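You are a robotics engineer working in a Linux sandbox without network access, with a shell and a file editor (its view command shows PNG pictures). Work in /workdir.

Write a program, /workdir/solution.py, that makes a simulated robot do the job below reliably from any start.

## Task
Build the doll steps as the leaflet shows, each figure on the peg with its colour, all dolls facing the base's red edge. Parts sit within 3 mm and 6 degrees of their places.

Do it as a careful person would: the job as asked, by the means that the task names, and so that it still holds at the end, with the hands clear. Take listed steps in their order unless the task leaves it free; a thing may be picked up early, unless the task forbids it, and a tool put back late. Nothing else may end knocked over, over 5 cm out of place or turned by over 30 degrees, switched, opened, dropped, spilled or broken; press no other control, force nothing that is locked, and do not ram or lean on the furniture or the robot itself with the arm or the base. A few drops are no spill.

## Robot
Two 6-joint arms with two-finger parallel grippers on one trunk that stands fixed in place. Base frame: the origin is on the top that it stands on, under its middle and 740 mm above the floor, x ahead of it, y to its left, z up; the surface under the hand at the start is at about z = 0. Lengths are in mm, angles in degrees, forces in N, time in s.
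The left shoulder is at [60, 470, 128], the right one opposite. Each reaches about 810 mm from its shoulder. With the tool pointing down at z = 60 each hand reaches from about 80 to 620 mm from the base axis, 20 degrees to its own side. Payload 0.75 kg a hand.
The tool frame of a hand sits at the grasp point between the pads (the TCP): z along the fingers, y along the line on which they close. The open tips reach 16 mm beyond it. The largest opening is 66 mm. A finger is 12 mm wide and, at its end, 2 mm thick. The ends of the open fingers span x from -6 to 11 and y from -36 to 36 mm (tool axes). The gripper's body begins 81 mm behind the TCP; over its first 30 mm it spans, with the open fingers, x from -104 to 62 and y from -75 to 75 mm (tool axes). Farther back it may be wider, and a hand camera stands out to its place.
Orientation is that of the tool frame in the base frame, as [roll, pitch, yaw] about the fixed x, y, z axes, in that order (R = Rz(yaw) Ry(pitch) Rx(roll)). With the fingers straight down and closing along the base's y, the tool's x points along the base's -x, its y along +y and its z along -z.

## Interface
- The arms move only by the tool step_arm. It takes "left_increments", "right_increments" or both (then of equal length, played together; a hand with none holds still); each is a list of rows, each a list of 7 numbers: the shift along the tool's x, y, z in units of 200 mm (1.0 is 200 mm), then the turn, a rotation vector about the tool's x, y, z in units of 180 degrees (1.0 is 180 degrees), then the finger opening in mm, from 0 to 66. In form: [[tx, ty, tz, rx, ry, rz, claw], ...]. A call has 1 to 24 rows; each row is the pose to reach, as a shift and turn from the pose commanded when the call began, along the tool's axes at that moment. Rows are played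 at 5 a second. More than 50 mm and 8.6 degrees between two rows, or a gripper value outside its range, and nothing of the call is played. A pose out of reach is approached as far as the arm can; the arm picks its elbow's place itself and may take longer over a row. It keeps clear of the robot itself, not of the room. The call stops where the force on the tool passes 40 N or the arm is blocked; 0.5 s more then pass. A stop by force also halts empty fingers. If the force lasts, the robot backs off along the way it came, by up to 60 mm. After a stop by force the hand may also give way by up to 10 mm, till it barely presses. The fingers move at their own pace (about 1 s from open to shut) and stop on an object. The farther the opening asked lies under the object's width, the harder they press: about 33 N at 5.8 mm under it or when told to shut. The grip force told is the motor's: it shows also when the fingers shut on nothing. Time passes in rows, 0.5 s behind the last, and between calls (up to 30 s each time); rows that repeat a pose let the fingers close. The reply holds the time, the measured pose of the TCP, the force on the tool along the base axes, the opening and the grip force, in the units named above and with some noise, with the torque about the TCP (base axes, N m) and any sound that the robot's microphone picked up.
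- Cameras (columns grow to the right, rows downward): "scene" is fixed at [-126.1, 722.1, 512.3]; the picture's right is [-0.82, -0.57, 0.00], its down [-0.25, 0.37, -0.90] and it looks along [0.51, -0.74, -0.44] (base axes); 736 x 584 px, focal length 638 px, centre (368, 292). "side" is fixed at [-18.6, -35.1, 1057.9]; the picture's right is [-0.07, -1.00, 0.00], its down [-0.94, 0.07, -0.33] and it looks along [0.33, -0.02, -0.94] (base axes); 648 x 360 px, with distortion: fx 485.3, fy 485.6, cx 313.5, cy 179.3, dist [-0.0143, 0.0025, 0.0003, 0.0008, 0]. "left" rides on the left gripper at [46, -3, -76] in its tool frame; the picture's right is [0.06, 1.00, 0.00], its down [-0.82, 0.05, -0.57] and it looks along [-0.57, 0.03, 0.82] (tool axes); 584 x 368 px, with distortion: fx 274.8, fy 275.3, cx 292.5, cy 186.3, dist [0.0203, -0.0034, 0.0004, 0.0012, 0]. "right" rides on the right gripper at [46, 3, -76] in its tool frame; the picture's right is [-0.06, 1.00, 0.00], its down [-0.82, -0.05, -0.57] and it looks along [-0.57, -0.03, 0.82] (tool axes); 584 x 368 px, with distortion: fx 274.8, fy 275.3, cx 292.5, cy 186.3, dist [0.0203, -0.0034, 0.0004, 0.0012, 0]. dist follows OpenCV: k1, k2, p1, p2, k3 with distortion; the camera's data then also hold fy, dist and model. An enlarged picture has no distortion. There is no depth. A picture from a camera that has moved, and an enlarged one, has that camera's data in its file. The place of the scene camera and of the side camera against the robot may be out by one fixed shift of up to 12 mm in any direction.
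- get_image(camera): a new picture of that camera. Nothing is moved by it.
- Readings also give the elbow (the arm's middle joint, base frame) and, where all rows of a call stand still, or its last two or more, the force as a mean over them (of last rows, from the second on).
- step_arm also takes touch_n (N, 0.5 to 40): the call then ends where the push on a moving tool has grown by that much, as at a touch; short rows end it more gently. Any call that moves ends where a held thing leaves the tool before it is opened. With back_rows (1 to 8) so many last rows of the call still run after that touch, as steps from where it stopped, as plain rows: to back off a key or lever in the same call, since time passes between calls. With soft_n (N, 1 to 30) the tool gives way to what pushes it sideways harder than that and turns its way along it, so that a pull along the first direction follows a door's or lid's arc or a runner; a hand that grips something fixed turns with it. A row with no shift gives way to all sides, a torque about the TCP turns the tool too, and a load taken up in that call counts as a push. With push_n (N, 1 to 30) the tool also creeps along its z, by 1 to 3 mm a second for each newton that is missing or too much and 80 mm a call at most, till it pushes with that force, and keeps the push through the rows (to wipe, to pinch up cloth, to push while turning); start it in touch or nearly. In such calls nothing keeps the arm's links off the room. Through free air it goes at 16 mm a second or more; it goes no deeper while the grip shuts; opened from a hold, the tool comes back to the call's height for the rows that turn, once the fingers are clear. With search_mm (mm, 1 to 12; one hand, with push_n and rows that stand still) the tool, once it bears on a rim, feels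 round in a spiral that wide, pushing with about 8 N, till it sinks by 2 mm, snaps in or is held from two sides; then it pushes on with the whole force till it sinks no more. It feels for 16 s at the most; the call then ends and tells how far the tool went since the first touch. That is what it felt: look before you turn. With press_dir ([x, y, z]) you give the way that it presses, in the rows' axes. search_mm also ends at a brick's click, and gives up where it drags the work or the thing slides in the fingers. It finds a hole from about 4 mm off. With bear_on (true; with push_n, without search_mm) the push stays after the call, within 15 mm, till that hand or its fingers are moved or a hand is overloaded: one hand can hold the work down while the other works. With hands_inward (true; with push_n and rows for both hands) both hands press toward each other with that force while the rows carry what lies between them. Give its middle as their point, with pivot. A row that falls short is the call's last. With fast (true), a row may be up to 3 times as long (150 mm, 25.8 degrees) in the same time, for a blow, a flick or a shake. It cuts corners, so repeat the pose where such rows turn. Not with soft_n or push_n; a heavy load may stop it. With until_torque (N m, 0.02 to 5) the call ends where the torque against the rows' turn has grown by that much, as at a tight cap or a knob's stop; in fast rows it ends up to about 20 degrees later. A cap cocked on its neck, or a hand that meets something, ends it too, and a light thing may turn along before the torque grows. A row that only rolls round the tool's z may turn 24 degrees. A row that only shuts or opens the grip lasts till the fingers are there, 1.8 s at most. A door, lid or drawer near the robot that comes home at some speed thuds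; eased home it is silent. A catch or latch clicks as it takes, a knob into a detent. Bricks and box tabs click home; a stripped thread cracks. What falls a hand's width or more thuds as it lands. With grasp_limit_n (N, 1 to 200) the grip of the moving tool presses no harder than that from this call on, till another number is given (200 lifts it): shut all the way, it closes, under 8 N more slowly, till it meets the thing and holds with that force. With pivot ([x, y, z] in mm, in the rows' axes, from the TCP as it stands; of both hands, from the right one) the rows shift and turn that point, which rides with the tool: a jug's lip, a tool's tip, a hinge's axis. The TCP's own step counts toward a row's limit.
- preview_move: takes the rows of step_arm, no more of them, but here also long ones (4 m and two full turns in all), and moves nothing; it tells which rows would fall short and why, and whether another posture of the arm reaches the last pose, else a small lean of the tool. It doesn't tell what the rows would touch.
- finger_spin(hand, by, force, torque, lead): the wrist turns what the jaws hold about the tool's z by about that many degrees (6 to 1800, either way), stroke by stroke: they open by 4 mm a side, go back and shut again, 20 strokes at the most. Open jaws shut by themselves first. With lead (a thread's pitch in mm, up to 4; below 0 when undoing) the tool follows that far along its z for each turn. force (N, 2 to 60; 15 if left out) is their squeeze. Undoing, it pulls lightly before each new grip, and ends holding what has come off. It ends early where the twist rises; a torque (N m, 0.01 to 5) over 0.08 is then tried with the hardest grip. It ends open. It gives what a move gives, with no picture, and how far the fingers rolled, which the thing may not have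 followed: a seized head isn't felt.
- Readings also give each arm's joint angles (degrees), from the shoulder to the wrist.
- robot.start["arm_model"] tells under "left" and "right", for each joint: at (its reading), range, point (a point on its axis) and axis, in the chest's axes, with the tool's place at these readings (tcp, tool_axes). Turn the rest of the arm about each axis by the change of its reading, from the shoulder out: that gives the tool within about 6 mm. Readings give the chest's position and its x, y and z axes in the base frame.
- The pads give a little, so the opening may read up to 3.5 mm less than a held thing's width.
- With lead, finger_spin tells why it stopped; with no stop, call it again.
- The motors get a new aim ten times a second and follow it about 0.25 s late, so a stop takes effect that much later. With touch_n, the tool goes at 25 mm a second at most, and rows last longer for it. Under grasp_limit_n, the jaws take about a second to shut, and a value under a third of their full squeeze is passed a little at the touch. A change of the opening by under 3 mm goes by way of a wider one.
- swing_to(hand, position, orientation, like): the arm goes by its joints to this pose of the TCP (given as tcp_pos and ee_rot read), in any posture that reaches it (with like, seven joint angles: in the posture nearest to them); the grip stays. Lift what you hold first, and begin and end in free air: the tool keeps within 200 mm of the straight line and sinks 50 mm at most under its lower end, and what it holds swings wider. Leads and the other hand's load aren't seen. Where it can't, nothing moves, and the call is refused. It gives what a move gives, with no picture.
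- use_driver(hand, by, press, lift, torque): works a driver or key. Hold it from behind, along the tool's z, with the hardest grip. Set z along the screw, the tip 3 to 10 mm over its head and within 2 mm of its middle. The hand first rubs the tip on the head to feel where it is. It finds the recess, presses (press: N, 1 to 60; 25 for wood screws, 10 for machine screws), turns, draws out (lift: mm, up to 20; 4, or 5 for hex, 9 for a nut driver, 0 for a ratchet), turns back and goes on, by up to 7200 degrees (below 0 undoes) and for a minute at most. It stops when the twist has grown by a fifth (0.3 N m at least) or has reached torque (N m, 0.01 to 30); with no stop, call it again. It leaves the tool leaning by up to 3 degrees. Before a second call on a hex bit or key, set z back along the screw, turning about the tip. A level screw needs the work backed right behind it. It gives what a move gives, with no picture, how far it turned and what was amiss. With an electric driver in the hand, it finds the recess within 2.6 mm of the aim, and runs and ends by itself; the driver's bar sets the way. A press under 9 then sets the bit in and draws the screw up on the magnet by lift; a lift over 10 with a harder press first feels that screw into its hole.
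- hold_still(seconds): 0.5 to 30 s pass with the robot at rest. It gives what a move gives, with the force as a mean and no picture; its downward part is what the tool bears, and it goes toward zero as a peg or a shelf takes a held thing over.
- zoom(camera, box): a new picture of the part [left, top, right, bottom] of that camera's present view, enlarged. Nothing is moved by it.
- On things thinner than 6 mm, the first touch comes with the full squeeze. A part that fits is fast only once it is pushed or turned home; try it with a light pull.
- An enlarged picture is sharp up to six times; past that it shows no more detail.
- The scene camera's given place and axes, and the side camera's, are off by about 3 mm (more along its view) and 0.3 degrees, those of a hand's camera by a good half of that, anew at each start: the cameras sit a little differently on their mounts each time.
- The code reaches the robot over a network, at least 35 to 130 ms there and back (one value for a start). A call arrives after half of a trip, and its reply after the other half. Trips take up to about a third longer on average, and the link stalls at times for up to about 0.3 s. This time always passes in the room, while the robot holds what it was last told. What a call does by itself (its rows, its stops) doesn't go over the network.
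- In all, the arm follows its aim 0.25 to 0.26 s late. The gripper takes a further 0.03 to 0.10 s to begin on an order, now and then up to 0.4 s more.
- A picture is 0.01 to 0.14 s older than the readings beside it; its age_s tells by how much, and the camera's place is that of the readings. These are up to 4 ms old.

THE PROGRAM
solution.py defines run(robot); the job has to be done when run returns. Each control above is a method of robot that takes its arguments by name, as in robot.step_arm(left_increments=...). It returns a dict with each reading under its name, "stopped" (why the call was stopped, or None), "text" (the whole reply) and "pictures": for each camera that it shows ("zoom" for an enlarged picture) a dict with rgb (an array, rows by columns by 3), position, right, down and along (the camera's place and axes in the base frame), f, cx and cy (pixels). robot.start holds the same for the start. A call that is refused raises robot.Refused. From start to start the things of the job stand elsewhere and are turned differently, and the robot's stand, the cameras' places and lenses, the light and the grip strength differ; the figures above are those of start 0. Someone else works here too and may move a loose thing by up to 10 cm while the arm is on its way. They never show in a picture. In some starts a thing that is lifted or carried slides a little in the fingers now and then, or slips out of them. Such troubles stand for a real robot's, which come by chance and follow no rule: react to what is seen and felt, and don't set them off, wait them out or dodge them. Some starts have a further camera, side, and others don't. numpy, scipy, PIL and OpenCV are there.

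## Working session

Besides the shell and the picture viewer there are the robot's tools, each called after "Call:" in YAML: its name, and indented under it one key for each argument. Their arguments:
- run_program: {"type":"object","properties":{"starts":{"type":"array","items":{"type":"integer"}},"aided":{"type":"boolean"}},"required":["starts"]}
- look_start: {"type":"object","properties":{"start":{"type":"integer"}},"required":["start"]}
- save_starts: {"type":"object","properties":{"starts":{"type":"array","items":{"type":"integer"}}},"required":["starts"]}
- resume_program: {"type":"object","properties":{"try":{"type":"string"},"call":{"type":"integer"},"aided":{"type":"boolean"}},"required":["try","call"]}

Start 0 reads:
time: 0.0
left_tcp_pos: [342.3, 81.8, 232.1]
left_ee_rot: [179.2, -0.6, 179.7]
left_contact_force: [0.0, -0.1, 0.5]
left_wrist_torque: [-0.03, 0.0, 0.01]
left_grip_width: 66.1
left_grasp_force: 0.0
left_joint angles: [54.0, 27.4, 0.0, 50.2, 0.1, 103.5, 53.6]
left_elbow: [172.0, 315.8, 367.2]
right_tcp_pos: [293.0, -198.5, 299.5]
right_ee_rot: [-179.5, -0.4, -179.7]
right_contact_force: [0.0, -0.4, 0.4]
right_wrist_torque: [0.03, 0.0, 0.01]
right_grip_width: 66.1
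right_grasp_force: 0.0
right_joint angles: [49.3, 1.8, 0.0, 74.1, 0.1, 104.8, 49.1]
right_elbow: [105.0, -417.9, 426.1]
chest position: [0.0, 0.1, 127.9]
chest axes: [[1.0, 0.0004, 0.0], [-0.0004, 1.0, 0.0], [0.0, 0.0, 1.0]]
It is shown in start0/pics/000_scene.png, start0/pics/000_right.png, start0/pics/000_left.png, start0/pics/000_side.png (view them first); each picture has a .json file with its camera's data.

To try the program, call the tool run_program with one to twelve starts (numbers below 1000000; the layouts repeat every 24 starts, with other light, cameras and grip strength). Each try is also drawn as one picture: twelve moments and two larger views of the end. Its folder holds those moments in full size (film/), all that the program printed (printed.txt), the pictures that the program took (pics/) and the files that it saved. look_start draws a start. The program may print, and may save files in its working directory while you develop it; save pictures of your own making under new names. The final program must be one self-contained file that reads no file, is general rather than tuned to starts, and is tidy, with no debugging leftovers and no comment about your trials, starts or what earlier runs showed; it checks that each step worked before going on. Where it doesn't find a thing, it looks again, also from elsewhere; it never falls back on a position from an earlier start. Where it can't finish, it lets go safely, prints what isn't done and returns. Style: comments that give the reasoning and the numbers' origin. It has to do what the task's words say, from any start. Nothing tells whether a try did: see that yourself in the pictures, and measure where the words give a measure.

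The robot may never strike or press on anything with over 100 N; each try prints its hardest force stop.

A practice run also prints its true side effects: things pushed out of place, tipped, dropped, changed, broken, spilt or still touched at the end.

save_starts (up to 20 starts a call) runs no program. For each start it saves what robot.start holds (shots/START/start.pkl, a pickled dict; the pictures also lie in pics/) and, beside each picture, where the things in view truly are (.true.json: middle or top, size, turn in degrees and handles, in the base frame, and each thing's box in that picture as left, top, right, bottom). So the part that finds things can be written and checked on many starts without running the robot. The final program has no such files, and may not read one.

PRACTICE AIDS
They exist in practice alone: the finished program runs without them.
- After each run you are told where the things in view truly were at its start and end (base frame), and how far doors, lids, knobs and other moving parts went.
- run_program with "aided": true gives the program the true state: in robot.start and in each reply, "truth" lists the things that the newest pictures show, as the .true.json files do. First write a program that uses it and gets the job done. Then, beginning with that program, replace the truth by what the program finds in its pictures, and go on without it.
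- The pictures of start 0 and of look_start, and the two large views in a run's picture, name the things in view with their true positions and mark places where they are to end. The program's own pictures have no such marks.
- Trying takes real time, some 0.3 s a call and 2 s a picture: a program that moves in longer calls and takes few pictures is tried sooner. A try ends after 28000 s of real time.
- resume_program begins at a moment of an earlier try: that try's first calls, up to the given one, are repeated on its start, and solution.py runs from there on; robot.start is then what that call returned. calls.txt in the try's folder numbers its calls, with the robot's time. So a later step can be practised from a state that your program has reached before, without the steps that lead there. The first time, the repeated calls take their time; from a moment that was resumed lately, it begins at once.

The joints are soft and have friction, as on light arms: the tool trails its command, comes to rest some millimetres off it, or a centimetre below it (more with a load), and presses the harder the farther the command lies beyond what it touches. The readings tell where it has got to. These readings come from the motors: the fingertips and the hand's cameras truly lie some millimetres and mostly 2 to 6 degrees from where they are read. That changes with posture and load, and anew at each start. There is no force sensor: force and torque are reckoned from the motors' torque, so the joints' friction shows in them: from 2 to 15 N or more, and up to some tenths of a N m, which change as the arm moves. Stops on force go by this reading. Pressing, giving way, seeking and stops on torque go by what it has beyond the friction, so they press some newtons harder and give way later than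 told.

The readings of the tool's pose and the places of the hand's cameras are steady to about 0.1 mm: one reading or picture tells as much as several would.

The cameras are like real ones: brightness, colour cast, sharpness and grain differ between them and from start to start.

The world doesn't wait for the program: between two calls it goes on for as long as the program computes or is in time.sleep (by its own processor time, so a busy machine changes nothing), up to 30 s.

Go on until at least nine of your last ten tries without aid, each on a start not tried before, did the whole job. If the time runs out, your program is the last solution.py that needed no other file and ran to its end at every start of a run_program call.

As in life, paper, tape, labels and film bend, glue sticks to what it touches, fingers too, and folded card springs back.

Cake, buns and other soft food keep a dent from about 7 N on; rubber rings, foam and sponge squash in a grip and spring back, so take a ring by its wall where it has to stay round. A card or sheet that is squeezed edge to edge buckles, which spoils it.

```bash
cd /workdir; ls -laR . | head -60; cat start0/pics/*.json; nproc; free -g; python3 -V; python3 -c "import cv2, scipy, numpy; print(cv2.__version__, scipy.__version__, numpy.__version__)"
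```

```text
.:
total 16
drwxr-xr-x  4 agent agent 4096 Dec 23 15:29 .
drwxr-xr-x 22 root  root  4096 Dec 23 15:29 ..
drwxr-xr-x  2 agent agent 4096 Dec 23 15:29 pics
drwxr-xr-x  3 agent agent 4096 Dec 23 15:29 start0

./pics:
total 8
drwxr-xr-x 2 agent agent 4096 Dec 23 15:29 .
drwxr-xr-x 4 agent agent 4096 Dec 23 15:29 ..

./start0:
total 12
drwxr-xr-x 3 agent agent 4096 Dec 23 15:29 .
drwxr-xr-x 4 agent agent 4096 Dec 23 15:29 ..
drwxr-xr-x 2 agent agent 4096 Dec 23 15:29 pics

./start0/pics:
total 1736
drwxr-xr-x 2 agent agent   4096 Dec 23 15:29 .
drwxr-xr-x 3 agent agent   4096 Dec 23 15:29 ..
-rw-r--r-- 1 agent agent    272 Jan  1  1970 000_left.json
-rw-r--r-- 1 agent agent 325824 Jan  1  1970 000_left.png
-rw-r--r-- 1 agent agent    276 Jan  1  1970 000_right.json
-rw-r--r-- 1 agent agent 328723 Jan  1  1970 000_right.png
-rw-r--r-- 1 agent agent    197 Jan  1  1970 000_scene.json
-rw-r--r-- 1 agent agent 745774 Jan  1  1970 000_scene.png
-rw-r--r-- 1 agent agent    273 Jan  1  1970 000_side.json
-rw-r--r-- 1 agent agent 343975 Jan  1  1970 000_side.png
{"position": [297.0, 77.9, 308.3], "right": [-0.0545, 0.9984, 0.0139], "down": [0.8236, 0.0372, 0.5659], "along": [0.5645, 0.0423, -0.8243], "f": 274.8, "cx": 292.5, "cy": 186.3, "fy": 275.3, "dist": [0.0203, -0.0034, 0.0004, 0.0012, 0], "model": "radial", "age_s": 0.028}{"position": [246.4, -196.0, 375.3], "right": [0.0547, 0.9984, -0.0093], "down": [0.8217, -0.0398, 0.5686], "along": [0.5673, -0.0388, -0.8226], "f": 274.8, "cx": 292.5, "cy": 186.3, "fy": 275.3, "dist": [0.0203, -0.0034, 0.0004, 0.0012, 0], "model": "radial", "age_s": 0.043}{"position": [-126.1, 722.1, 512.3], "right": [-0.8222, -0.5693, 0.0], "down": [-0.2531, 0.3655, -0.8957], "along": [0.5099, -0.7364, -0.4446], "f": 637.6, "cx": 368.0, "cy":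 292.0, "age_s": 0.052}{"position": [-18.6, -35.1, 1057.9], "right": [-0.0744, -0.9972, 0.0], "down": [-0.9411, 0.0702, -0.3309], "along": [0.33, -0.0246, -0.9437], "f": 485.3, "cx": 313.5, "cy": 179.3, "fy": 485.6, "dist": [-0.0143, 0.0025, 0.0003, 0.0008, 0], "model": "radial", "age_s": 0.039}2
               total        used        free      shared  buff/cache   available
Mem:               3           0           3           0           0           3
Swap:              0           0           0
Python 3.13.15
4.12.0 1.16.1 2.3.5
```

View /workdir/start0/pics/000_scene.png

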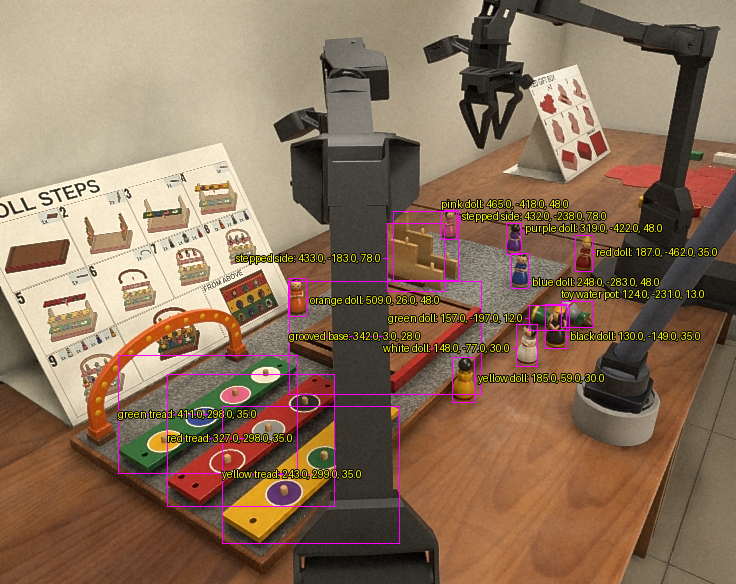

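View /workdir/start0/pics/000_right.png

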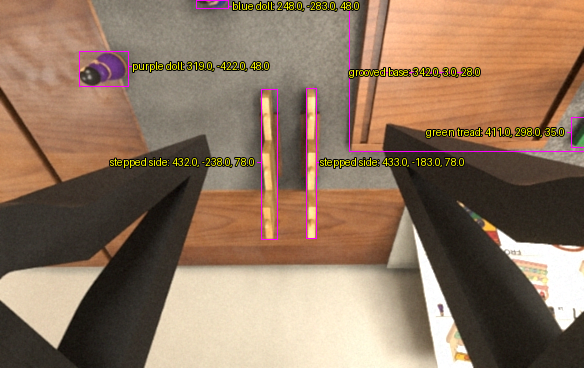

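View /workdir/start0/pics/000_left.png

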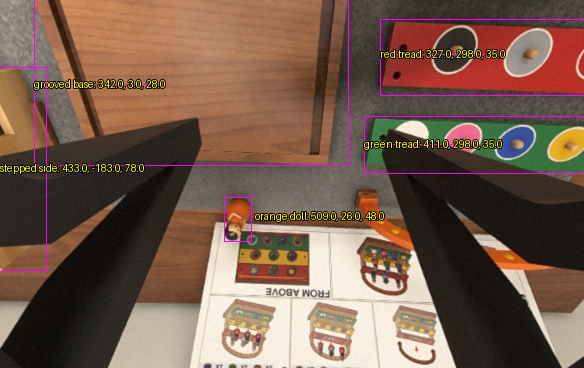

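View /workdir/start0/pics/000_side.png

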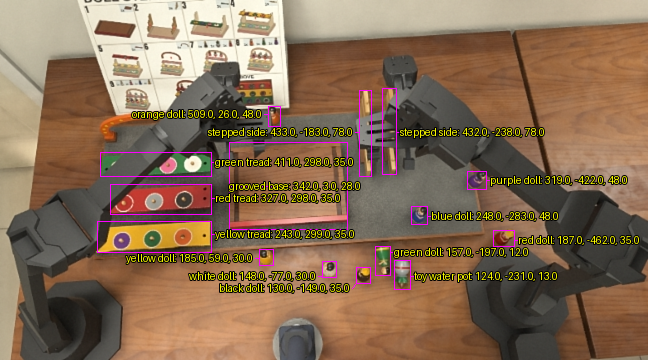

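Call:
save_starts:
  starts: [0,1,2,3,4,5,6,7,8,9,10,11]

```text
shots/0: start.pkl, pics/000_scene.true.json, pics/000_right.true.json, pics/000_left.true.json, pics/000_side.true.json
shots/1: start.pkl, pics/000_scene.true.json, pics/000_right.true.json, pics/000_left.true.json, pics/000_side.true.json
shots/2: start.pkl, pics/000_scene.true.json, pics/000_right.true.json, pics/000_left.true.json, pics/000_side.true.json
shots/3: start.pkl, pics/000_scene.true.json, pics/000_right.true.json, pics/000_left.true.json, pics/000_side.true.json
shots/4: start.pkl, pics/000_scene.true.json, pics/000_right.true.json, pics/000_left.true.json, pics/000_side.true.json
shots/5: start.pkl, pics/000_scene.true.json, pics/000_right.true.json, pics/000_left.true.json, pics/000_side.true.json
shots/6: start.pkl, pics/000_scene.true.json, pics/000_right.true.json, pics/000_left.true.json, pics/000_side.true.json
shots/7: start.pkl, pics/000_scene.true.json, pics/000_right.true.json, pics/000_left.true.json, pics/000_side.true.json
shots/8: start.pkl, pics/000_scene.true.json, pics/000_right.true.json, pics/000_left.true.json, pics/000_side.true.json
shots/9: start.pkl, pics/000_scene.true.json, pics/000_right.true.json, pics/000_left.true.json, pics/000_side.true.json
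shots/10: start.pkl, pics/000_scene.true.json, pics/000_right.true.json, pics/000_left.true.json, pics/000_side.true.json
shots/11: start.pkl, pics/000_scene.true.json, pics/000_right.true.json, pics/000_left.true.json, pics/000_side.true.json
```

```bash
cd /workdir; ls -R shots/0; cat shots/0/pics/000_scene.true.json; echo; cat shots/0/pics/000_side.true.json; echo; python3 -c "
import pickle
s=pickle.load(open('shots/0/start.pkl','rb'))
for k,v in s.items():
    if k=='pictures':
        for c,p in v.items(): print(c,{a:(b if a!='rgb' else b.shape) for a,b in p.items()})
    else: print(k,v)
"
```

```text
shots/0:
pics
start.pkl

shots/0/pics:
000_left.json
000_left.png
000_left.true.json
000_right.json
000_right.png
000_right.true.json
000_scene.json
000_scene.png
000_scene.true.json
000_side.json
000_side.png
000_side.true.json
{"time_s": 0.0, "things": [{"name": "grooved base", "centre": [342.0, 3.0, 28.0], "size": [256.0, 186.0, 20.0], "yaw": -90.0, "tilt": 0, "foot_top_z": [18.0, 38.0], "box": [289, 281, 481, 394]}, {"name": "stepped side", "centre": [433.0, -183.0, 78.0], "size": [9.0, 162.0, 119.0], "yaw": -90.0, "tilt": 0, "foot_top_z": [18.0, 137.0], "box": [387, 223, 444, 291]}, {"name": "stepped side", "centre": [432.0, -238.0, 78.0], "size": [9.0, 162.0, 119.0], "yaw": -90.0, "tilt": 0, "foot_top_z": [18.0, 137.0], "box": [393, 211, 458, 280]}, {"name": "green tread", "centre": [411.0, 298.0, 35.0], "size": [248.0, 52.0, 16.0], "yaw": -90.0, "tilt": 0, "foot_top_z": [27.0, 43.0], "box": [118, 355, 297, 473]}, {"name": "yellow doll", "centre": [185.0, 59.0, 30.0], "size": [30.0, 30.0, 59.0], "yaw": 30.0, "tilt": 0, "foot_top_z": [0.0, 60.0], "box": [452, 357, 474, 402]}, {"name": "blue doll", "centre": [248.0, -283.0, 48.0], "size": [30.0, 30.0, 59.0], "yaw":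 -171.0, "tilt": 0, "foot_top_z": [18.0, 78.0], "box": [511, 253, 528, 288]}, {"name": "pink doll", "centre": [465.0, -418.0, 48.0], "size": [30.0, 30.0, 59.0], "yaw": -117.0, "tilt": 0, "foot_top_z": [18.0, 78.0], "box": [441, 210, 456, 239]}, {"name": "white doll", "centre": [148.0, -77.0, 30.0], "size": [30.0, 30.0, 59.0], "yaw": 142.0, "tilt": 0, "foot_top_z": [0.0, 60.0], "box": [516, 324, 537, 366]}, {"name": "yellow tread", "centre": [243.0, 299.0, 35.0], "size": [248.0, 52.0, 16.0], "yaw": -90.0, "tilt": 0, "foot_top_z": [27.0, 43.0], "box": [222, 406, 399, 543]}, {"name": "purple doll", "centre": [319.0, -422.0, 48.0], "size": [30.0, 30.0, 59.0], "yaw": -26.0, "tilt": 0, "foot_top_z": [18.0, 78.0], "box": [506, 223, 521, 254]}, {"name": "green doll", "centre": [157.0, -197.0, 12.0], "size": [30.0, 30.0, 59.0], "yaw": 64.0, "tilt": 98, "foot_top_z": [-10.0, 34.0], "box": [529, 305, 569, 330]}, {"name": "orange doll", "centre": [509.0, 26.0, 48.0], "size": [30.0, 30.0, 59.0], "yaw": -141.0, "tilt": 0, "foot_top_z": [18.0, 78.0], "box": [288, 278, 306, 316]}, {"name": "red tread", "centre": [327.0, 298.0, 35.0], "size": [248.0, 52.0, 16.0], "yaw": -90.0, "tilt": 0, "foot_top_z": [27.0, 43.0], "box": [167, 374, 334, 506]}, {"name": "red doll", "centre": [187.0, -462.0, 35.0], "size": [30.0, 30.0, 69.0], "yaw": -176.0, "tilt": 0, "foot_top_z": [0.0, 69.0], "box": [575, 235, 592, 271]}, {"name": "toy water pot", "centre": [124.0, -231.0, 13.0], "size": [34.0, 33.0, 60.0], "yaw": -96.0, "tilt": 104, "foot_top_z": [-10.0, 37.0], "box": [561, 301, 593, 327]}, {"name": "black doll", "centre": [130.0, -149.0, 35.0], "size": [30.0, 30.0, 69.0], "yaw": 120.0, "tilt": 0, "foot_top_z": [0.0, 69.0], "box": [545, 304, 566, 348]}]}
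{"time_s": 0.0, "things": [{"name": "grooved base", "centre": [342.0, 3.0, 28.0], "size": [256.0, 186.0, 20.0], "yaw": -90.0, "tilt": 0, "foot_top_z": [18.0, 38.0], "box": [229, 142, 347, 229]}, {"name": "stepped side", "centre": [433.0, -183.0, 78.0], "size": [9.0, 162.0, 119.0], "yaw": -90.0, "tilt": 0, "foot_top_z": [18.0, 137.0], "box": [359, 90, 371, 176]}, {"name": "stepped side", "centre": [432.0, -238.0, 78.0], "size": [9.0, 162.0, 119.0], "yaw": -90.0, "tilt": 0, "foot_top_z": [18.0, 137.0], "box": [382, 88, 396, 174]}, {"name": "green tread", "centre": [411.0, 298.0, 35.0], "size": [248.0, 52.0, 16.0], "yaw": -90.0, "tilt": 0, "foot_top_z": [27.0, 43.0], "box": [100, 152, 211, 176]}, {"name": "yellow doll", "centre": [185.0, 59.0, 30.0], "size": [30.0, 30.0, 59.0], "yaw": 30.0, "tilt": 0, "foot_top_z": [0.0, 60.0], "box": [259, 249, 273, 265]}, {"name": "blue doll", "centre": [248.0, -283.0, 48.0], "size": [30.0, 30.0, 59.0], "yaw": -171.0, "tilt": 0, "foot_top_z": [18.0, 78.0], "box": [411, 206, 427, 224]}, {"name": "pink doll", "centre": [465.0, -418.0, 48.0], "size": [30.0, 30.0, 59.0], "yaw": -117.0, "tilt": 0, "foot_top_z": [18.0, 78.0]}, {"name": "white doll", "centre": [148.0, -77.0, 30.0], "size": [30.0, 30.0, 59.0], "yaw": 142.0, "tilt": 0, "foot_top_z": [0.0, 60.0], "box": [322, 261, 336, 277]}, {"name": "yellow tread", "centre": [243.0, 299.0, 35.0], "size": [248.0, 52.0, 16.0], "yaw": -90.0, "tilt": 0, "foot_top_z": [27.0, 43.0], "box": [97, 221, 211, 252]}, {"name": "purple doll", "centre": [319.0, -422.0, 48.0], "size": [30.0, 30.0, 59.0], "yaw": -26.0, "tilt": 0, "foot_top_z": [18.0, 78.0], "box": [467, 171, 486, 189]}, {"name": "green doll", "centre": [157.0, -197.0, 12.0], "size": [30.0, 30.0, 59.0], "yaw": 64.0, "tilt": 98, "foot_top_z": [-10.0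, 34.0], "box": [375, 246, 390, 275]}, {"name": "orange doll", "centre": [509.0, 26.0, 48.0], "size": [30.0, 30.0, 59.0], "yaw": -141.0, "tilt": 0, "foot_top_z": [18.0, 78.0], "box": [268, 106, 280, 126]}, {"name": "red tread", "centre": [327.0, 298.0, 35.0], "size": [248.0, 52.0, 16.0], "yaw": -90.0, "tilt": 0, "foot_top_z": [27.0, 43.0], "box": [110, 184, 211, 214]}, {"name": "red doll", "centre": [187.0, -462.0, 35.0], "size": [30.0, 30.0, 69.0], "yaw": -176.0, "tilt": 0, "foot_top_z": [0.0, 69.0], "box": [493, 230, 514, 246]}, {"name": "toy water pot", "centre": [124.0, -231.0, 13.0], "size": [34.0, 33.0, 60.0], "yaw": -96.0, "tilt": 104, "foot_top_z": [-10.0, 37.0], "box": [394, 260, 410, 289]}, {"name": "black doll", "centre": [130.0, -149.0, 35.0], "size": [30.0, 30.0, 69.0], "yaw": 120.0, "tilt": 0, "foot_top_z": [0.0, 69.0], "box": [356, 267, 370, 283]}]}
stopped None
text time: 0.0
left_tcp_pos: [342.3, 81.8, 232.1]
left_ee_rot: [179.2, -0.6, 179.7]
left_contact_force: [0.0, -0.1, 0.5]
left_wrist_torque: [-0.03, 0.0, 0.01]
left_grip_width: 66.1
left_grasp_force: 0.0
left_joint angles: [54.0, 27.4, 0.0, 50.2, 0.1, 103.5, 53.6]
left_elbow: [172.0, 315.8, 367.2]
right_tcp_pos: [293.0, -198.5, 299.5]
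right_ee_rot: [-179.5, -0.4, -179.7]
right_contact_force: [0.0, -0.4, 0.4]
right_wrist_torque: [0.03, 0.0, 0.01]
right_grip_width: 66.1
right_grasp_force: 0.0
right_joint angles: [49.3, 1.8, 0.0, 74.1, 0.1, 104.8, 49.1]
right_elbow: [105.0, -417.9, 426.1]
chest position: [0.0, 0.1, 127.9]
chest axes: [[1.0, 0.0004, 0.0], [-0.0004, 1.0, 0.0], [0.0, 0.0, 1.0]]
time 0.0
left_tcp_pos [342.3, 81.8, 232.1]
left_ee_rot [179.2, -0.6, 179.7]
left_contact_force [0.0, -0.1, 0.5]
left_wrist_torque [-0.03, 0.0, 0.01]
left_grip_width 66.1
left_grasp_force 0.0
left_joint angles [54.0, 27.4, 0.0, 50.2, 0.1, 103.5, 53.6]
left_elbow [172.0, 315.8, 367.2]
right_tcp_pos [293.0, -198.5, 299.5]
right_ee_rot [-179.5, -0.4, -179.7]
right_contact_force [0.0, -0.4, 0.4]
right_wrist_torque [0.03, 0.0, 0.01]
right_grip_width 66.1
right_grasp_force 0.0
right_joint angles [49.3, 1.8, 0.0, 74.1, 0.1, 104.8, 49.1]
right_elbow [105.0, -417.9, 426.1]
chest position [0.0, 0.1, 127.9]
chest axes [[1.0, 0.0004, 0.0], [-0.0004, 1.0, 0.0], [0.0, 0.0, 1.0]]
scene {'position': array([-126.1,  722.1,  512.3]), 'right': array([-0.8222, -0.5693,  0.    ]), 'down': array([-0.2531,  0.3655, -0.8957]), 'along': array([ 0.5099, -0.7364, -0.4446]), 'f': 637.6, 'cx': 368.0, 'cy': 292.0, 'age_s': 0.052, 'rgb': (584, 736, 3)}
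right {'position': array([ 246.4, -196. ,  375.3]), 'right': array([ 0.0547,  0.9984, -0.0093]), 'down': array([ 0.8217, -0.0398,  0.5686]), 'along': array([ 0.5673, -0.0388, -0.8226]), 'f': 274.8, 'cx': 292.5, 'cy': 186.3, 'fy': 275.3, 'dist': array([ 0.0203, -0.0034,  0.0004,  0.0012,  0.    ]), 'model': 'radial', 'age_s': 0.043, 'rgb': (368, 584, 3)}
left {'position': array([297. ,  77.9, 308.3]), 'right': array([-0.0545,  0.9984,  0.0139]), 'down': array([0.8236, 0.0372, 0.5659]), 'along': array([ 0.5645,  0.0423, -0.8243]), 'f': 274.8, 'cx': 292.5, 'cy': 186.3, 'fy': 275.3, 'dist': array([ 0.0203, -0.0034,  0.0004,  0.0012,  0.    ]), 'model': 'radial', 'age_s': 0.028, 'rgb': (368, 584, 3)}
side {'position': array([ -18.6,  -35.1, 1057.9]), 'right': array([-0.0744, -0.9972,  0.    ]), 'down': array([-0.9411,  0.0702, -0.3309]), 'along': array([ 0.33  , -0.0246, -0.9437]), 'f': 485.3, 'cx': 313.5, 'cy': 179.3, 'fy': 485.6, 'dist': array([-0.0143,  0.0025,  0.0003,  0.0008,  0.    ]), 'model': 'radial', 'age_s': 0.039, 'rgb': (360, 648, 3)}
arm_model {'left': {'at': [53.97, 27.4, 0.0, 50.16, 0.08, 103.48, 53.6], 'range': [[-175.0, 175.0], [-104.0, 70.0], [0.0, 0.0], [2.0, 178.0], [-175.0, 175.0], [-105.0, 126.0], [-175.0, 175.0]], 'point': [[60.0, 470.0, -48.0], [60.0, 470.0, 0.0], [60.0, 470.0, 0.0], [172.3, 315.6, 239.0], [287.2, 157.7, 282.1], [344.6, 78.7, 303.6], [343.4, 80.1, 198.9]], 'axis': [[0.0, 0.0, -1.0], [0.8087, 0.5882, 0.0], [0.0, 0.0, 0.0], [0.8087, 0.5882, 0.0], [-0.5744, 0.7897, -0.2154], [0.8089, 0.588, -0.0014], [0.0118, -0.0138, 0.9998]], 'slides': [False, False, False, False, False, False, False], 'tcp': [342.3, 81.4, 103.9], 'tool_axes': [[-0.9999, 0.0059, 0.0111], [0.0061, 0.9999, 0.0138], [-0.011, 0.0138, -0.9998]]}, 'right': {'at': [49.33, 1.78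, 0.0, 74.13, 0.05, 104.75, 49.05], 'range': [[-175.0, 175.0], [-104.0, 70.0], [0.0, 0.0], [2.0, 178.0], [-175.0, 175.0], [-105.0, 126.0], [-175.0, 175.0]], 'point': [[60.0, -470.0, -48.0], [60.0, -470.0, 0.0], [60.0, -470.0, 0.0], [104.9, -417.8, 298.0], [231.3, -270.6, 346.7], [294.5, -197.1, 371.0], [293.6, -197.9, 266.3]], 'axis': [[0.0, 0.0, 1.0], [-0.7585, 0.6517, 0.0], [0.0, 0.0, 0.0], [-0.7585, 0.6517, 0.0], [0.6321, 0.7357, 0.2433], [-0.7586, 0.6515, 0.0009], [-0.0083, -0.0083, -0.9999]], 'slides': [False, False, False, False, False, False, False], 'tcp': [292.9, -198.7, 171.3], 'tool_axes': [[-1.0, -0.0042, 0.0076], [-0.0043, 1.0, -0.0083], [-0.0075, -0.0083, -0.9999]]}}
```

Call:
save_starts:
  starts: [12,13,14,15,16,17,18,19,20,21,22,23]

```text
shots/12: start.pkl, pics/000_scene.true.json, pics/000_right.true.json, pics/000_left.true.json, pics/000_side.true.json
shots/13: start.pkl, pics/000_scene.true.json, pics/000_right.true.json, pics/000_left.true.json, pics/000_side.true.json
shots/14: start.pkl, pics/000_scene.true.json, pics/000_right.true.json, pics/000_left.true.json, pics/000_side.true.json
shots/15: start.pkl, pics/000_scene.true.json, pics/000_right.true.json, pics/000_left.true.json, pics/000_side.true.json
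shots/16: start.pkl, pics/000_scene.true.json, pics/000_right.true.json, pics/000_left.true.json, pics/000_side.true.json
shots/17: start.pkl, pics/000_scene.true.json, pics/000_right.true.json, pics/000_left.true.json, pics/000_side.true.json
shots/18: start.pkl, pics/000_scene.true.json, pics/000_right.true.json, pics/000_left.true.json, pics/000_side.true.json
shots/19: start.pkl, pics/000_scene.true.json, pics/000_right.true.json, pics/000_left.true.json, pics/000_side.true.json
shots/20: start.pkl, pics/000_scene.true.json, pics/000_right.true.json, pics/000_left.true.json, pics/000_side.true.json
shots/21: start.pkl, pics/000_scene.true.json, pics/000_right.true.json, pics/000_left.true.json, pics/000_side.true.json
shots/22: start.pkl, pics/000_scene.true.json, pics/000_right.true.json, pics/000_left.true.json, pics/000_side.true.json
shots/23: start.pkl, pics/000_scene.true.json, pics/000_right.true.json, pics/000_left.true.json, pics/000_side.true.json
```

```bash
cd /workdir; mkdir -p tools view; cat > tools/truths.py <<'E'
import json,glob,sys,pickle
for s in (sys.argv[1:] or range(24)):
    T={}
    for f in glob.glob(f'shots/{s}/pics/*.true.json'):
        for t in json.load(open(f))['things']:
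            T[(t['name'],tuple(t['centre']))]=t
    st=pickle.load(open(f'shots/{s}/start.pkl','rb'))
    print('---',s,list(st['pictures']),st['pictures']['scene']['position'],st['chest position'],st['arm_model']['left']['point'][0],st['arm_model']['right']['point'][0])
    for k in sorted(T):
        t=T[k]; print('  %-16s'%t['name'],t['centre'],t['size'],t['yaw'],t['tilt'],t['foot_top_z'],{a:b for a,b in t.items() if a not in('name','centre','size','yaw','tilt','foot_top_z','box')} or '')
E
python3 tools/truths.py 1 2 3 4 5 6 7
```

```text
--- 1 ['scene', 'right', 'left', 'side'] [-928.4 1022.3  874. ] [0.1, -0.0, 128.0] [60.0, 470.0, -48.0] [60.0, -470.0, -48.0]
  black doll       [305.0, -212.0, 53.0] [30.0, 30.0, 69.0] -144.0 0 [18.0, 87.0] 
  blue doll        [339.0, -310.0, 48.0] [30.0, 30.0, 59.0] 48.0 0 [18.0, 78.0] 
  green doll       [251.0, -526.0, 30.0] [30.0, 30.0, 59.0] -127.0 0 [0.0, 60.0] 
  green tread      [392.0, 282.0, 35.0] [248.0, 52.0, 16.0] -88.0 0 [27.0, 43.0] 
  grooved base     [335.0, -14.0, 28.0] [256.0, 186.0, 20.0] -88.0 0 [18.0, 38.0] 
  orange doll      [146.0, -168.0, 12.0] [30.0, 30.0, 59.0] 97.0 98 [-12.0, 36.0] 
  pink doll        [344.0, -383.0, 48.0] [30.0, 30.0, 59.0] -107.0 0 [18.0, 78.0] 
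  purple doll      [147.0, -289.0, 30.0] [30.0, 30.0, 59.0] -14.0 0 [0.0, 60.0] 
  red doll         [486.0, -133.0, 53.0] [30.0, 30.0, 69.0] 145.0 0 [18.0, 87.0] 
  red tread        [308.0, 280.0, 35.0] [248.0, 52.0, 16.0] -88.0 0 [27.0, 43.0] 
  stepped side     [432.0, -197.0, 78.0] [9.0, 162.0, 119.0] -88.0 0 [18.0, 137.0] 
  stepped side     [433.0, -252.0, 78.0] [9.0, 162.0, 119.0] -88.0 0 [18.0, 137.0] 
  toy water pot    [214.0, -467.0, 30.0] [34.0, 33.0, 60.0] 15.0 0 [0.0, 60.0] 
  white doll       [210.0, -72.0, 48.0] [30.0, 30.0, 59.0] -55.0 0 [18.0, 78.0] 
  yellow doll      [458.0, 79.0, 48.0] [30.0, 30.0, 59.0] -3.0 0 [18.0, 78.0] 
  yellow tread     [224.0, 278.0, 35.0] [248.0, 52.0, 16.0] -88.0 0 [27.0, 43.0] 
--- 2 ['scene', 'right', 'left', 'side'] [  237.2 -1082.8   638.1] [-0.2, -0.0, 128.1] [60.0, 470.0, -48.0] [60.0, -470.0, -48.0]
  black doll       [507.0, -229.0, 53.0] [30.0, 30.0, 69.0] 158.0 0 [18.0, 87.0] 
  blue doll        [503.0, 34.0, 48.0] [30.0, 30.0, 59.0] 147.0 0 [18.0, 78.0] 
  green doll       [402.0, -311.0, 48.0] [30.0, 30.0, 59.0] -141.0 0 [18.0, 78.0] 
  green tread      [413.0, 358.0, 35.0] [248.0, 52.0, 16.0] -91.0 0 [27.0, 43.0] 
  grooved base     [342.0, 64.0, 28.0] [256.0, 186.0, 20.0] -91.0 0 [18.0, 38.0] 
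  orange doll      [206.0, -244.0, 48.0] [30.0, 30.0, 59.0] -8.0 0 [18.0, 78.0] 
  pink doll        [146.0, -49.0, 12.0] [30.0, 30.0, 59.0] 75.0 98 [-7.0, 31.0] 
  purple doll      [269.0, -132.0, 48.0] [30.0, 30.0, 59.0] 72.0 0 [18.0, 78.0] 
  red doll         [162.0, -140.0, 35.0] [30.0, 30.0, 69.0] 98.0 0 [0.0, 69.0] 
  red tread        [329.0, 360.0, 35.0] [248.0, 52.0, 16.0] -91.0 0 [27.0, 43.0] 
  stepped side     [430.0, -177.0, 78.0] [9.0, 162.0, 119.0] -91.0 0 [18.0, 137.0] 
  stepped side     [431.0, -122.0, 78.0] [9.0, 162.0, 119.0] -91.0 0 [18.0, 137.0] 
  toy water pot    [152.0, -283.0, 30.0] [34.0, 33.0, 60.0] -89.0 0 [0.0, 60.0] 
  white doll       [467.0, -55.0, 48.0] [30.0, 30.0, 59.0] 138.0 0 [18.0, 78.0] 
  yellow doll      [204.0, 62.0, 48.0] [30.0, 30.0, 59.0] -64.0 0 [18.0, 78.0] 
  yellow tread     [245.0, 361.0, 35.0] [248.0, 52.0, 16.0] -91.0 0 [27.0, 43.0] 
--- 3 ['scene', 'right', 'left', 'side'] [-221.  1123.7  620.8] [0.0, 0.1, 128.0] [60.0, 470.0, -48.0] [60.0, -470.0, -48.0]
  black doll       [553.0, -95.0, 35.0] [30.0, 30.0, 69.0] 154.0 0 [0.0, 69.0] 
  blue doll        [431.0, -487.0, 12.0] [30.0, 30.0, 59.0] 175.0 98 [-12.0, 36.0] 
  green doll       [154.0, -136.0, 30.0] [30.0, 30.0, 59.0] -54.0 0 [0.0, 60.0] 
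  green tread      [400.0, 303.0, 35.0] [248.0, 52.0, 16.0] -90.0 0 [27.0, 43.0] 
  grooved base     [335.0, 8.0, 28.0] [256.0, 186.0, 20.0] -90.0 0 [18.0, 38.0] 
  orange doll      [474.0, -28.0, 48.0] [30.0, 30.0, 59.0] 52.0 0 [18.0, 78.0] 
  pink doll        [299.0, -246.0, 48.0] [30.0, 30.0, 59.0] 9.0 0 [18.0, 78.0] 
  purple doll      [206.0, -49.0, 48.0] [30.0, 30.0, 59.0] 8.0 0 [18.0, 78.0] 
  red doll         [494.0, -321.0, 53.0] [30.0, 30.0, 69.0] 147.0 0 [18.0, 87.0] 
  red tread        [316.0, 303.0, 35.0] [248.0, 52.0, 16.0] -90.0 0 [27.0, 43.0] 
  stepped side     [428.0, -232.0, 78.0] [9.0, 162.0, 119.0] -90.0 0 [18.0, 137.0] 
  stepped side     [428.0, -177.0, 78.0] [9.0, 162.0, 119.0] -90.0 0 [18.0, 137.0] 
  toy water pot    [161.0, -254.0, 30.0] [34.0, 33.0, 60.0] -39.0 0 [0.0, 60.0] 
  white doll       [433.0, -374.0, 48.0] [30.0, 30.0, 59.0] 53.0 0 [18.0, 78.0] 
  yellow doll      [231.0, -236.0, 48.0] [30.0, 30.0, 59.0] -177.0 0 [18.0, 78.0] 
  yellow tread     [232.0, 303.0, 35.0] [248.0, 52.0, 16.0] -90.0 0 [27.0, 43.0] 
--- 4 ['scene', 'right', 'left', 'side'] [ 445.6 1269.   453.2] [0.1, 0.1, 127.8] [60.0, 470.0, -48.0] [60.0, -470.0, -48.0]
  black doll       [210.0, -411.0, 35.0] [30.0, 30.0, 69.0] -12.0 0 [0.0, 69.0] 
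  blue doll        [492.0, -94.0, 48.0] [30.0, 30.0, 59.0] 75.0 0 [18.0, 78.0] 
  green doll       [382.0, -323.0, 48.0] [30.0, 30.0, 59.0] 146.0 0 [18.0, 78.0] 
  green tread      [395.0, 343.0, 35.0] [248.0, 52.0, 16.0] -90.0 0 [27.0, 43.0] 
  grooved base     [329.0, 48.0, 28.0] [256.0, 186.0, 20.0] -90.0 0 [18.0, 38.0] 
  orange doll      [127.0, 111.0, 12.0] [30.0, 30.0, 59.0] -89.0 98 [-7.0, 31.0] 
  pink doll        [539.0, -253.0, 30.0] [30.0, 30.0, 59.0] 34.0 0 [0.0, 60.0] 
  purple doll      [169.0, -99.0, 30.0] [30.0, 30.0, 59.0] -85.0 0 [0.0, 60.0] 
  red doll         [477.0, 32.0, 53.0] [30.0, 30.0, 69.0] -104.0 0 [18.0, 87.0] 
  red tread        [311.0, 343.0, 35.0] [248.0, 52.0, 16.0] -90.0 0 [27.0, 43.0] 
  stepped side     [421.0, -192.0, 78.0] [9.0, 162.0, 119.0] -90.0 0 [18.0, 137.0] 
  stepped side     [421.0, -137.0, 78.0] [9.0, 162.0, 119.0] -90.0 0 [18.0, 137.0] 
  toy water pot    [145.0, -257.0, 30.0] [34.0, 33.0, 60.0] -15.0 0 [0.0, 60.0] 
  white doll       [133.0, 35.0, 12.0] [30.0, 30.0, 59.0] -107.0 98 [-12.0, 36.0] 
  yellow doll      [147.0, -8.0, 30.0] [30.0, 30.0, 59.0] -164.0 0 [0.0, 60.0] 
  yellow tread     [227.0, 343.0, 35.0] [248.0, 52.0, 16.0] -90.0 0 [27.0, 43.0] 
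--- 5 ['scene', 'right', 'left', 'side'] [ 383.6 -960.3  366.7] [0.1, 0.1, 127.9] [60.0, 470.0, -48.0] [60.0, -470.0, -48.0]
  black doll       [403.0, -417.0, 53.0] [30.0, 30.0, 69.0] -83.0 0 [18.0, 87.0] 
  blue doll        [227.0, -471.0, 30.0] [30.0, 30.0, 59.0] -23.0 0 [0.0, 60.0] 
  green doll       [156.0, -178.0, 30.0] [30.0, 30.0, 59.0] -171.0 0 [0.0, 60.0] 
  green tread      [395.0, 293.0, 35.0] [248.0, 52.0, 16.0] -90.0 0 [27.0, 43.0] 
  grooved base     [205.0, -23.0, 28.0] [256.0, 186.0, 20.0] 175.0 0 [18.0, 38.0] 
  orange doll      [129.0, -291.0, 30.0] [30.0, 30.0, 59.0] 96.0 0 [0.0, 60.0] 
  pink doll        [324.0, -474.0, 30.0] [30.0, 30.0, 59.0] 125.0 0 [0.0, 60.0] 
  purple doll      [538.0, -90.0, 30.0] [30.0, 30.0, 59.0] 92.0 0 [0.0, 60.0] 
  red doll         [493.0, -346.0, 53.0] [30.0, 30.0, 69.0] 126.0 0 [18.0, 87.0] 
  red tread        [311.0, 293.0, 35.0] [248.0, 52.0, 16.0] -90.0 0 [27.0, 43.0] 
  stepped side     [421.0, -242.0, 78.0] [9.0, 162.0, 119.0] -90.0 0 [18.0, 137.0] 
  stepped side     [421.0, -187.0, 78.0] [9.0, 162.0, 119.0] -90.0 0 [18.0, 137.0] 
  toy water pot    [423.0, -305.0, 48.0] [34.0, 33.0, 60.0] -90.0 0 [18.0, 78.0] 
  white doll       [507.0, -292.0, 48.0] [30.0, 30.0, 59.0] -63.0 0 [18.0, 78.0] 
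  yellow doll      [139.0, -359.0, 30.0] [30.0, 30.0, 59.0] 106.0 0 [0.0, 60.0] 
  yellow tread     [227.0, 293.0, 35.0] [248.0, 52.0, 16.0] -90.0 0 [27.0, 43.0] 
--- 6 ['scene', 'right', 'left', 'side'] [-47.8 882.9 453.4] [-0.1, -0.0, 128.0] [60.0, 470.0, -48.0] [60.0, -470.0, -48.0]
  black doll       [547.0, -172.0, 35.0] [30.0, 30.0, 69.0] 159.0 0 [0.0, 69.0] 
  blue doll        [425.0, -354.0, 48.0] [30.0, 30.0, 59.0] 75.0 0 [18.0, 78.0] 
  green doll       [219.0, -333.0, 48.0] [30.0, 30.0, 59.0] 93.0 0 [18.0, 78.0] 
  green tread      [395.0, 293.0, 35.0] [248.0, 52.0, 16.0] -90.0 0 [27.0, 43.0] 
  grooved base     [280.0, -5.0, 28.0] [256.0, 186.0, 20.0] 88.0 0 [18.0, 38.0] 
  orange doll      [265.0, -385.0, 48.0] [30.0, 30.0, 59.0] -171.0 0 [18.0, 78.0] 
  pink doll        [246.0, -257.0, 48.0] [30.0, 30.0, 59.0] -146.0 0 [18.0, 78.0] 
  purple doll      [131.0, -99.0, 30.0] [30.0, 30.0, 59.0] 17.0 0 [0.0, 60.0] 
  red doll         [544.0, -117.0, 35.0] [30.0, 30.0, 69.0] -123.0 0 [0.0, 69.0] 
  red tread        [311.0, 293.0, 35.0] [248.0, 52.0, 16.0] -90.0 0 [27.0, 43.0] 
  stepped side     [421.0, -242.0, 78.0] [9.0, 162.0, 119.0] -90.0 0 [18.0, 137.0] 
  stepped side     [421.0, -187.0, 78.0] [9.0, 162.0, 119.0] -90.0 0 [18.0, 137.0] 
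  toy water pot    [158.0, -219.0, 30.0] [34.0, 33.0, 60.0] -172.0 0 [0.0, 60.0] 
  white doll       [268.0, -448.0, 30.0] [30.0, 30.0, 59.0] 151.0 0 [0.0, 60.0] 
  yellow doll      [130.0, 2.0, 30.0] [30.0, 30.0, 59.0] 180.0 0 [0.0, 60.0] 
  yellow tread     [227.0, 293.0, 35.0] [248.0, 52.0, 16.0] -90.0 0 [27.0, 43.0] 
--- 7 ['scene', 'right', 'left', 'side'] [143.3 858.7 372.3] [-0.1, -0.1, 128.0] [60.0, 470.0, -48.0] [60.0, -470.0, -48.0]
  black doll       [533.0, -290.0, 35.0] [30.0, 30.0, 69.0] -161.0 0 [0.0, 69.0] 
  blue doll        [356.0, -459.0, 30.0] [30.0, 30.0, 59.0] 40.0 0 [0.0, 60.0] 
  green doll       [127.0, -139.0, 30.0] [30.0, 30.0, 59.0] 171.0 0 [0.0, 60.0] 
  green tread      [395.0, 293.0, 35.0] [248.0, 52.0, 16.0] -90.0 0 [27.0, 43.0] 
  grooved base     [329.0, -2.0, 28.0] [256.0, 186.0, 20.0] -90.0 0 [18.0, 38.0] 
  orange doll      [160.0, -198.0, 30.0] [30.0, 30.0, 59.0] -44.0 0 [0.0, 60.0] 
  pink doll        [131.0, -316.0, 30.0] [30.0, 30.0, 59.0] -32.0 0 [0.0, 60.0] 
  purple doll      [467.0, -57.0, 48.0] [30.0, 30.0, 59.0] -171.0 0 [18.0, 78.0] 
  red doll         [263.0, -504.0, 11.0] [30.0, 30.0, 69.0] 153.0 98 [-11.0, 34.0] 
  red tread        [311.0, 293.0, 35.0] [248.0, 52.0, 16.0] -90.0 0 [27.0, 43.0] 
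  stepped side     [421.0, -242.0, 78.0] [9.0, 162.0, 119.0] -90.0 0 [18.0, 137.0] 
  stepped side     [421.0, -187.0, 78.0] [9.0, 162.0, 119.0] -90.0 0 [18.0, 137.0] 
  toy water pot    [203.0, -451.0, 30.0] [34.0, 33.0, 60.0] -125.0 0 [0.0, 60.0] 
  white doll       [203.0, 68.0, 48.0] [30.0, 30.0, 59.0] -68.0 0 [18.0, 78.0] 
  yellow doll      [389.0, -382.0, 48.0] [30.0, 30.0, 59.0] 134.0 0 [18.0, 78.0] 
  yellow tread     [227.0, 293.0, 35.0] [248.0, 52.0, 16.0] -90.0 0 [27.0, 43.0] 
```

```bash
cd /workdir; cat > tools/mont.py <<'E'
import sys,cv2,numpy as np
# mont.py out cols scale files...
out,cols,sc=sys.argv[1],int(sys.argv[2]),float(sys.argv[3])
ims=[cv2.imread(f) for f in sys.argv[4:]]
names=sys.argv[4:]
res=[]
for n,i in zip(names,ims):
    if i is None: continue
    i=cv2.resize(i,None,fx=sc,fy=sc,interpolation=cv2.INTER_AREA if sc<1 else cv2.INTER_CUBIC)
    cv2.putText(i,n[-28:],(3,12),0,0.4,(0,255,255),1); res.append(i)
h=max(i.shape[0] for i in res);w=max(i.shape[1] for i in res)
rows=(len(res)+cols-1)//cols
M=np.zeros((rows*h,cols*w,3),np.uint8)
for k,i in enumerate(res): M[k//cols*h:k//cols*h+i.shape[0],k%cols*w:k%cols*w+i.shape[1]]=i
cv2.imwrite(out,M)
E
python3 tools/mont.py view/a.png 3 0.85 shots/{1,2,3,4,5,6}/pics/000_scene.png; python3 tools/mont.py view/b.png 3 0.9 shots/{1,2,3,4,5,6,7,8,9}/pics/000_side.png
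```

```text
(no output)
```

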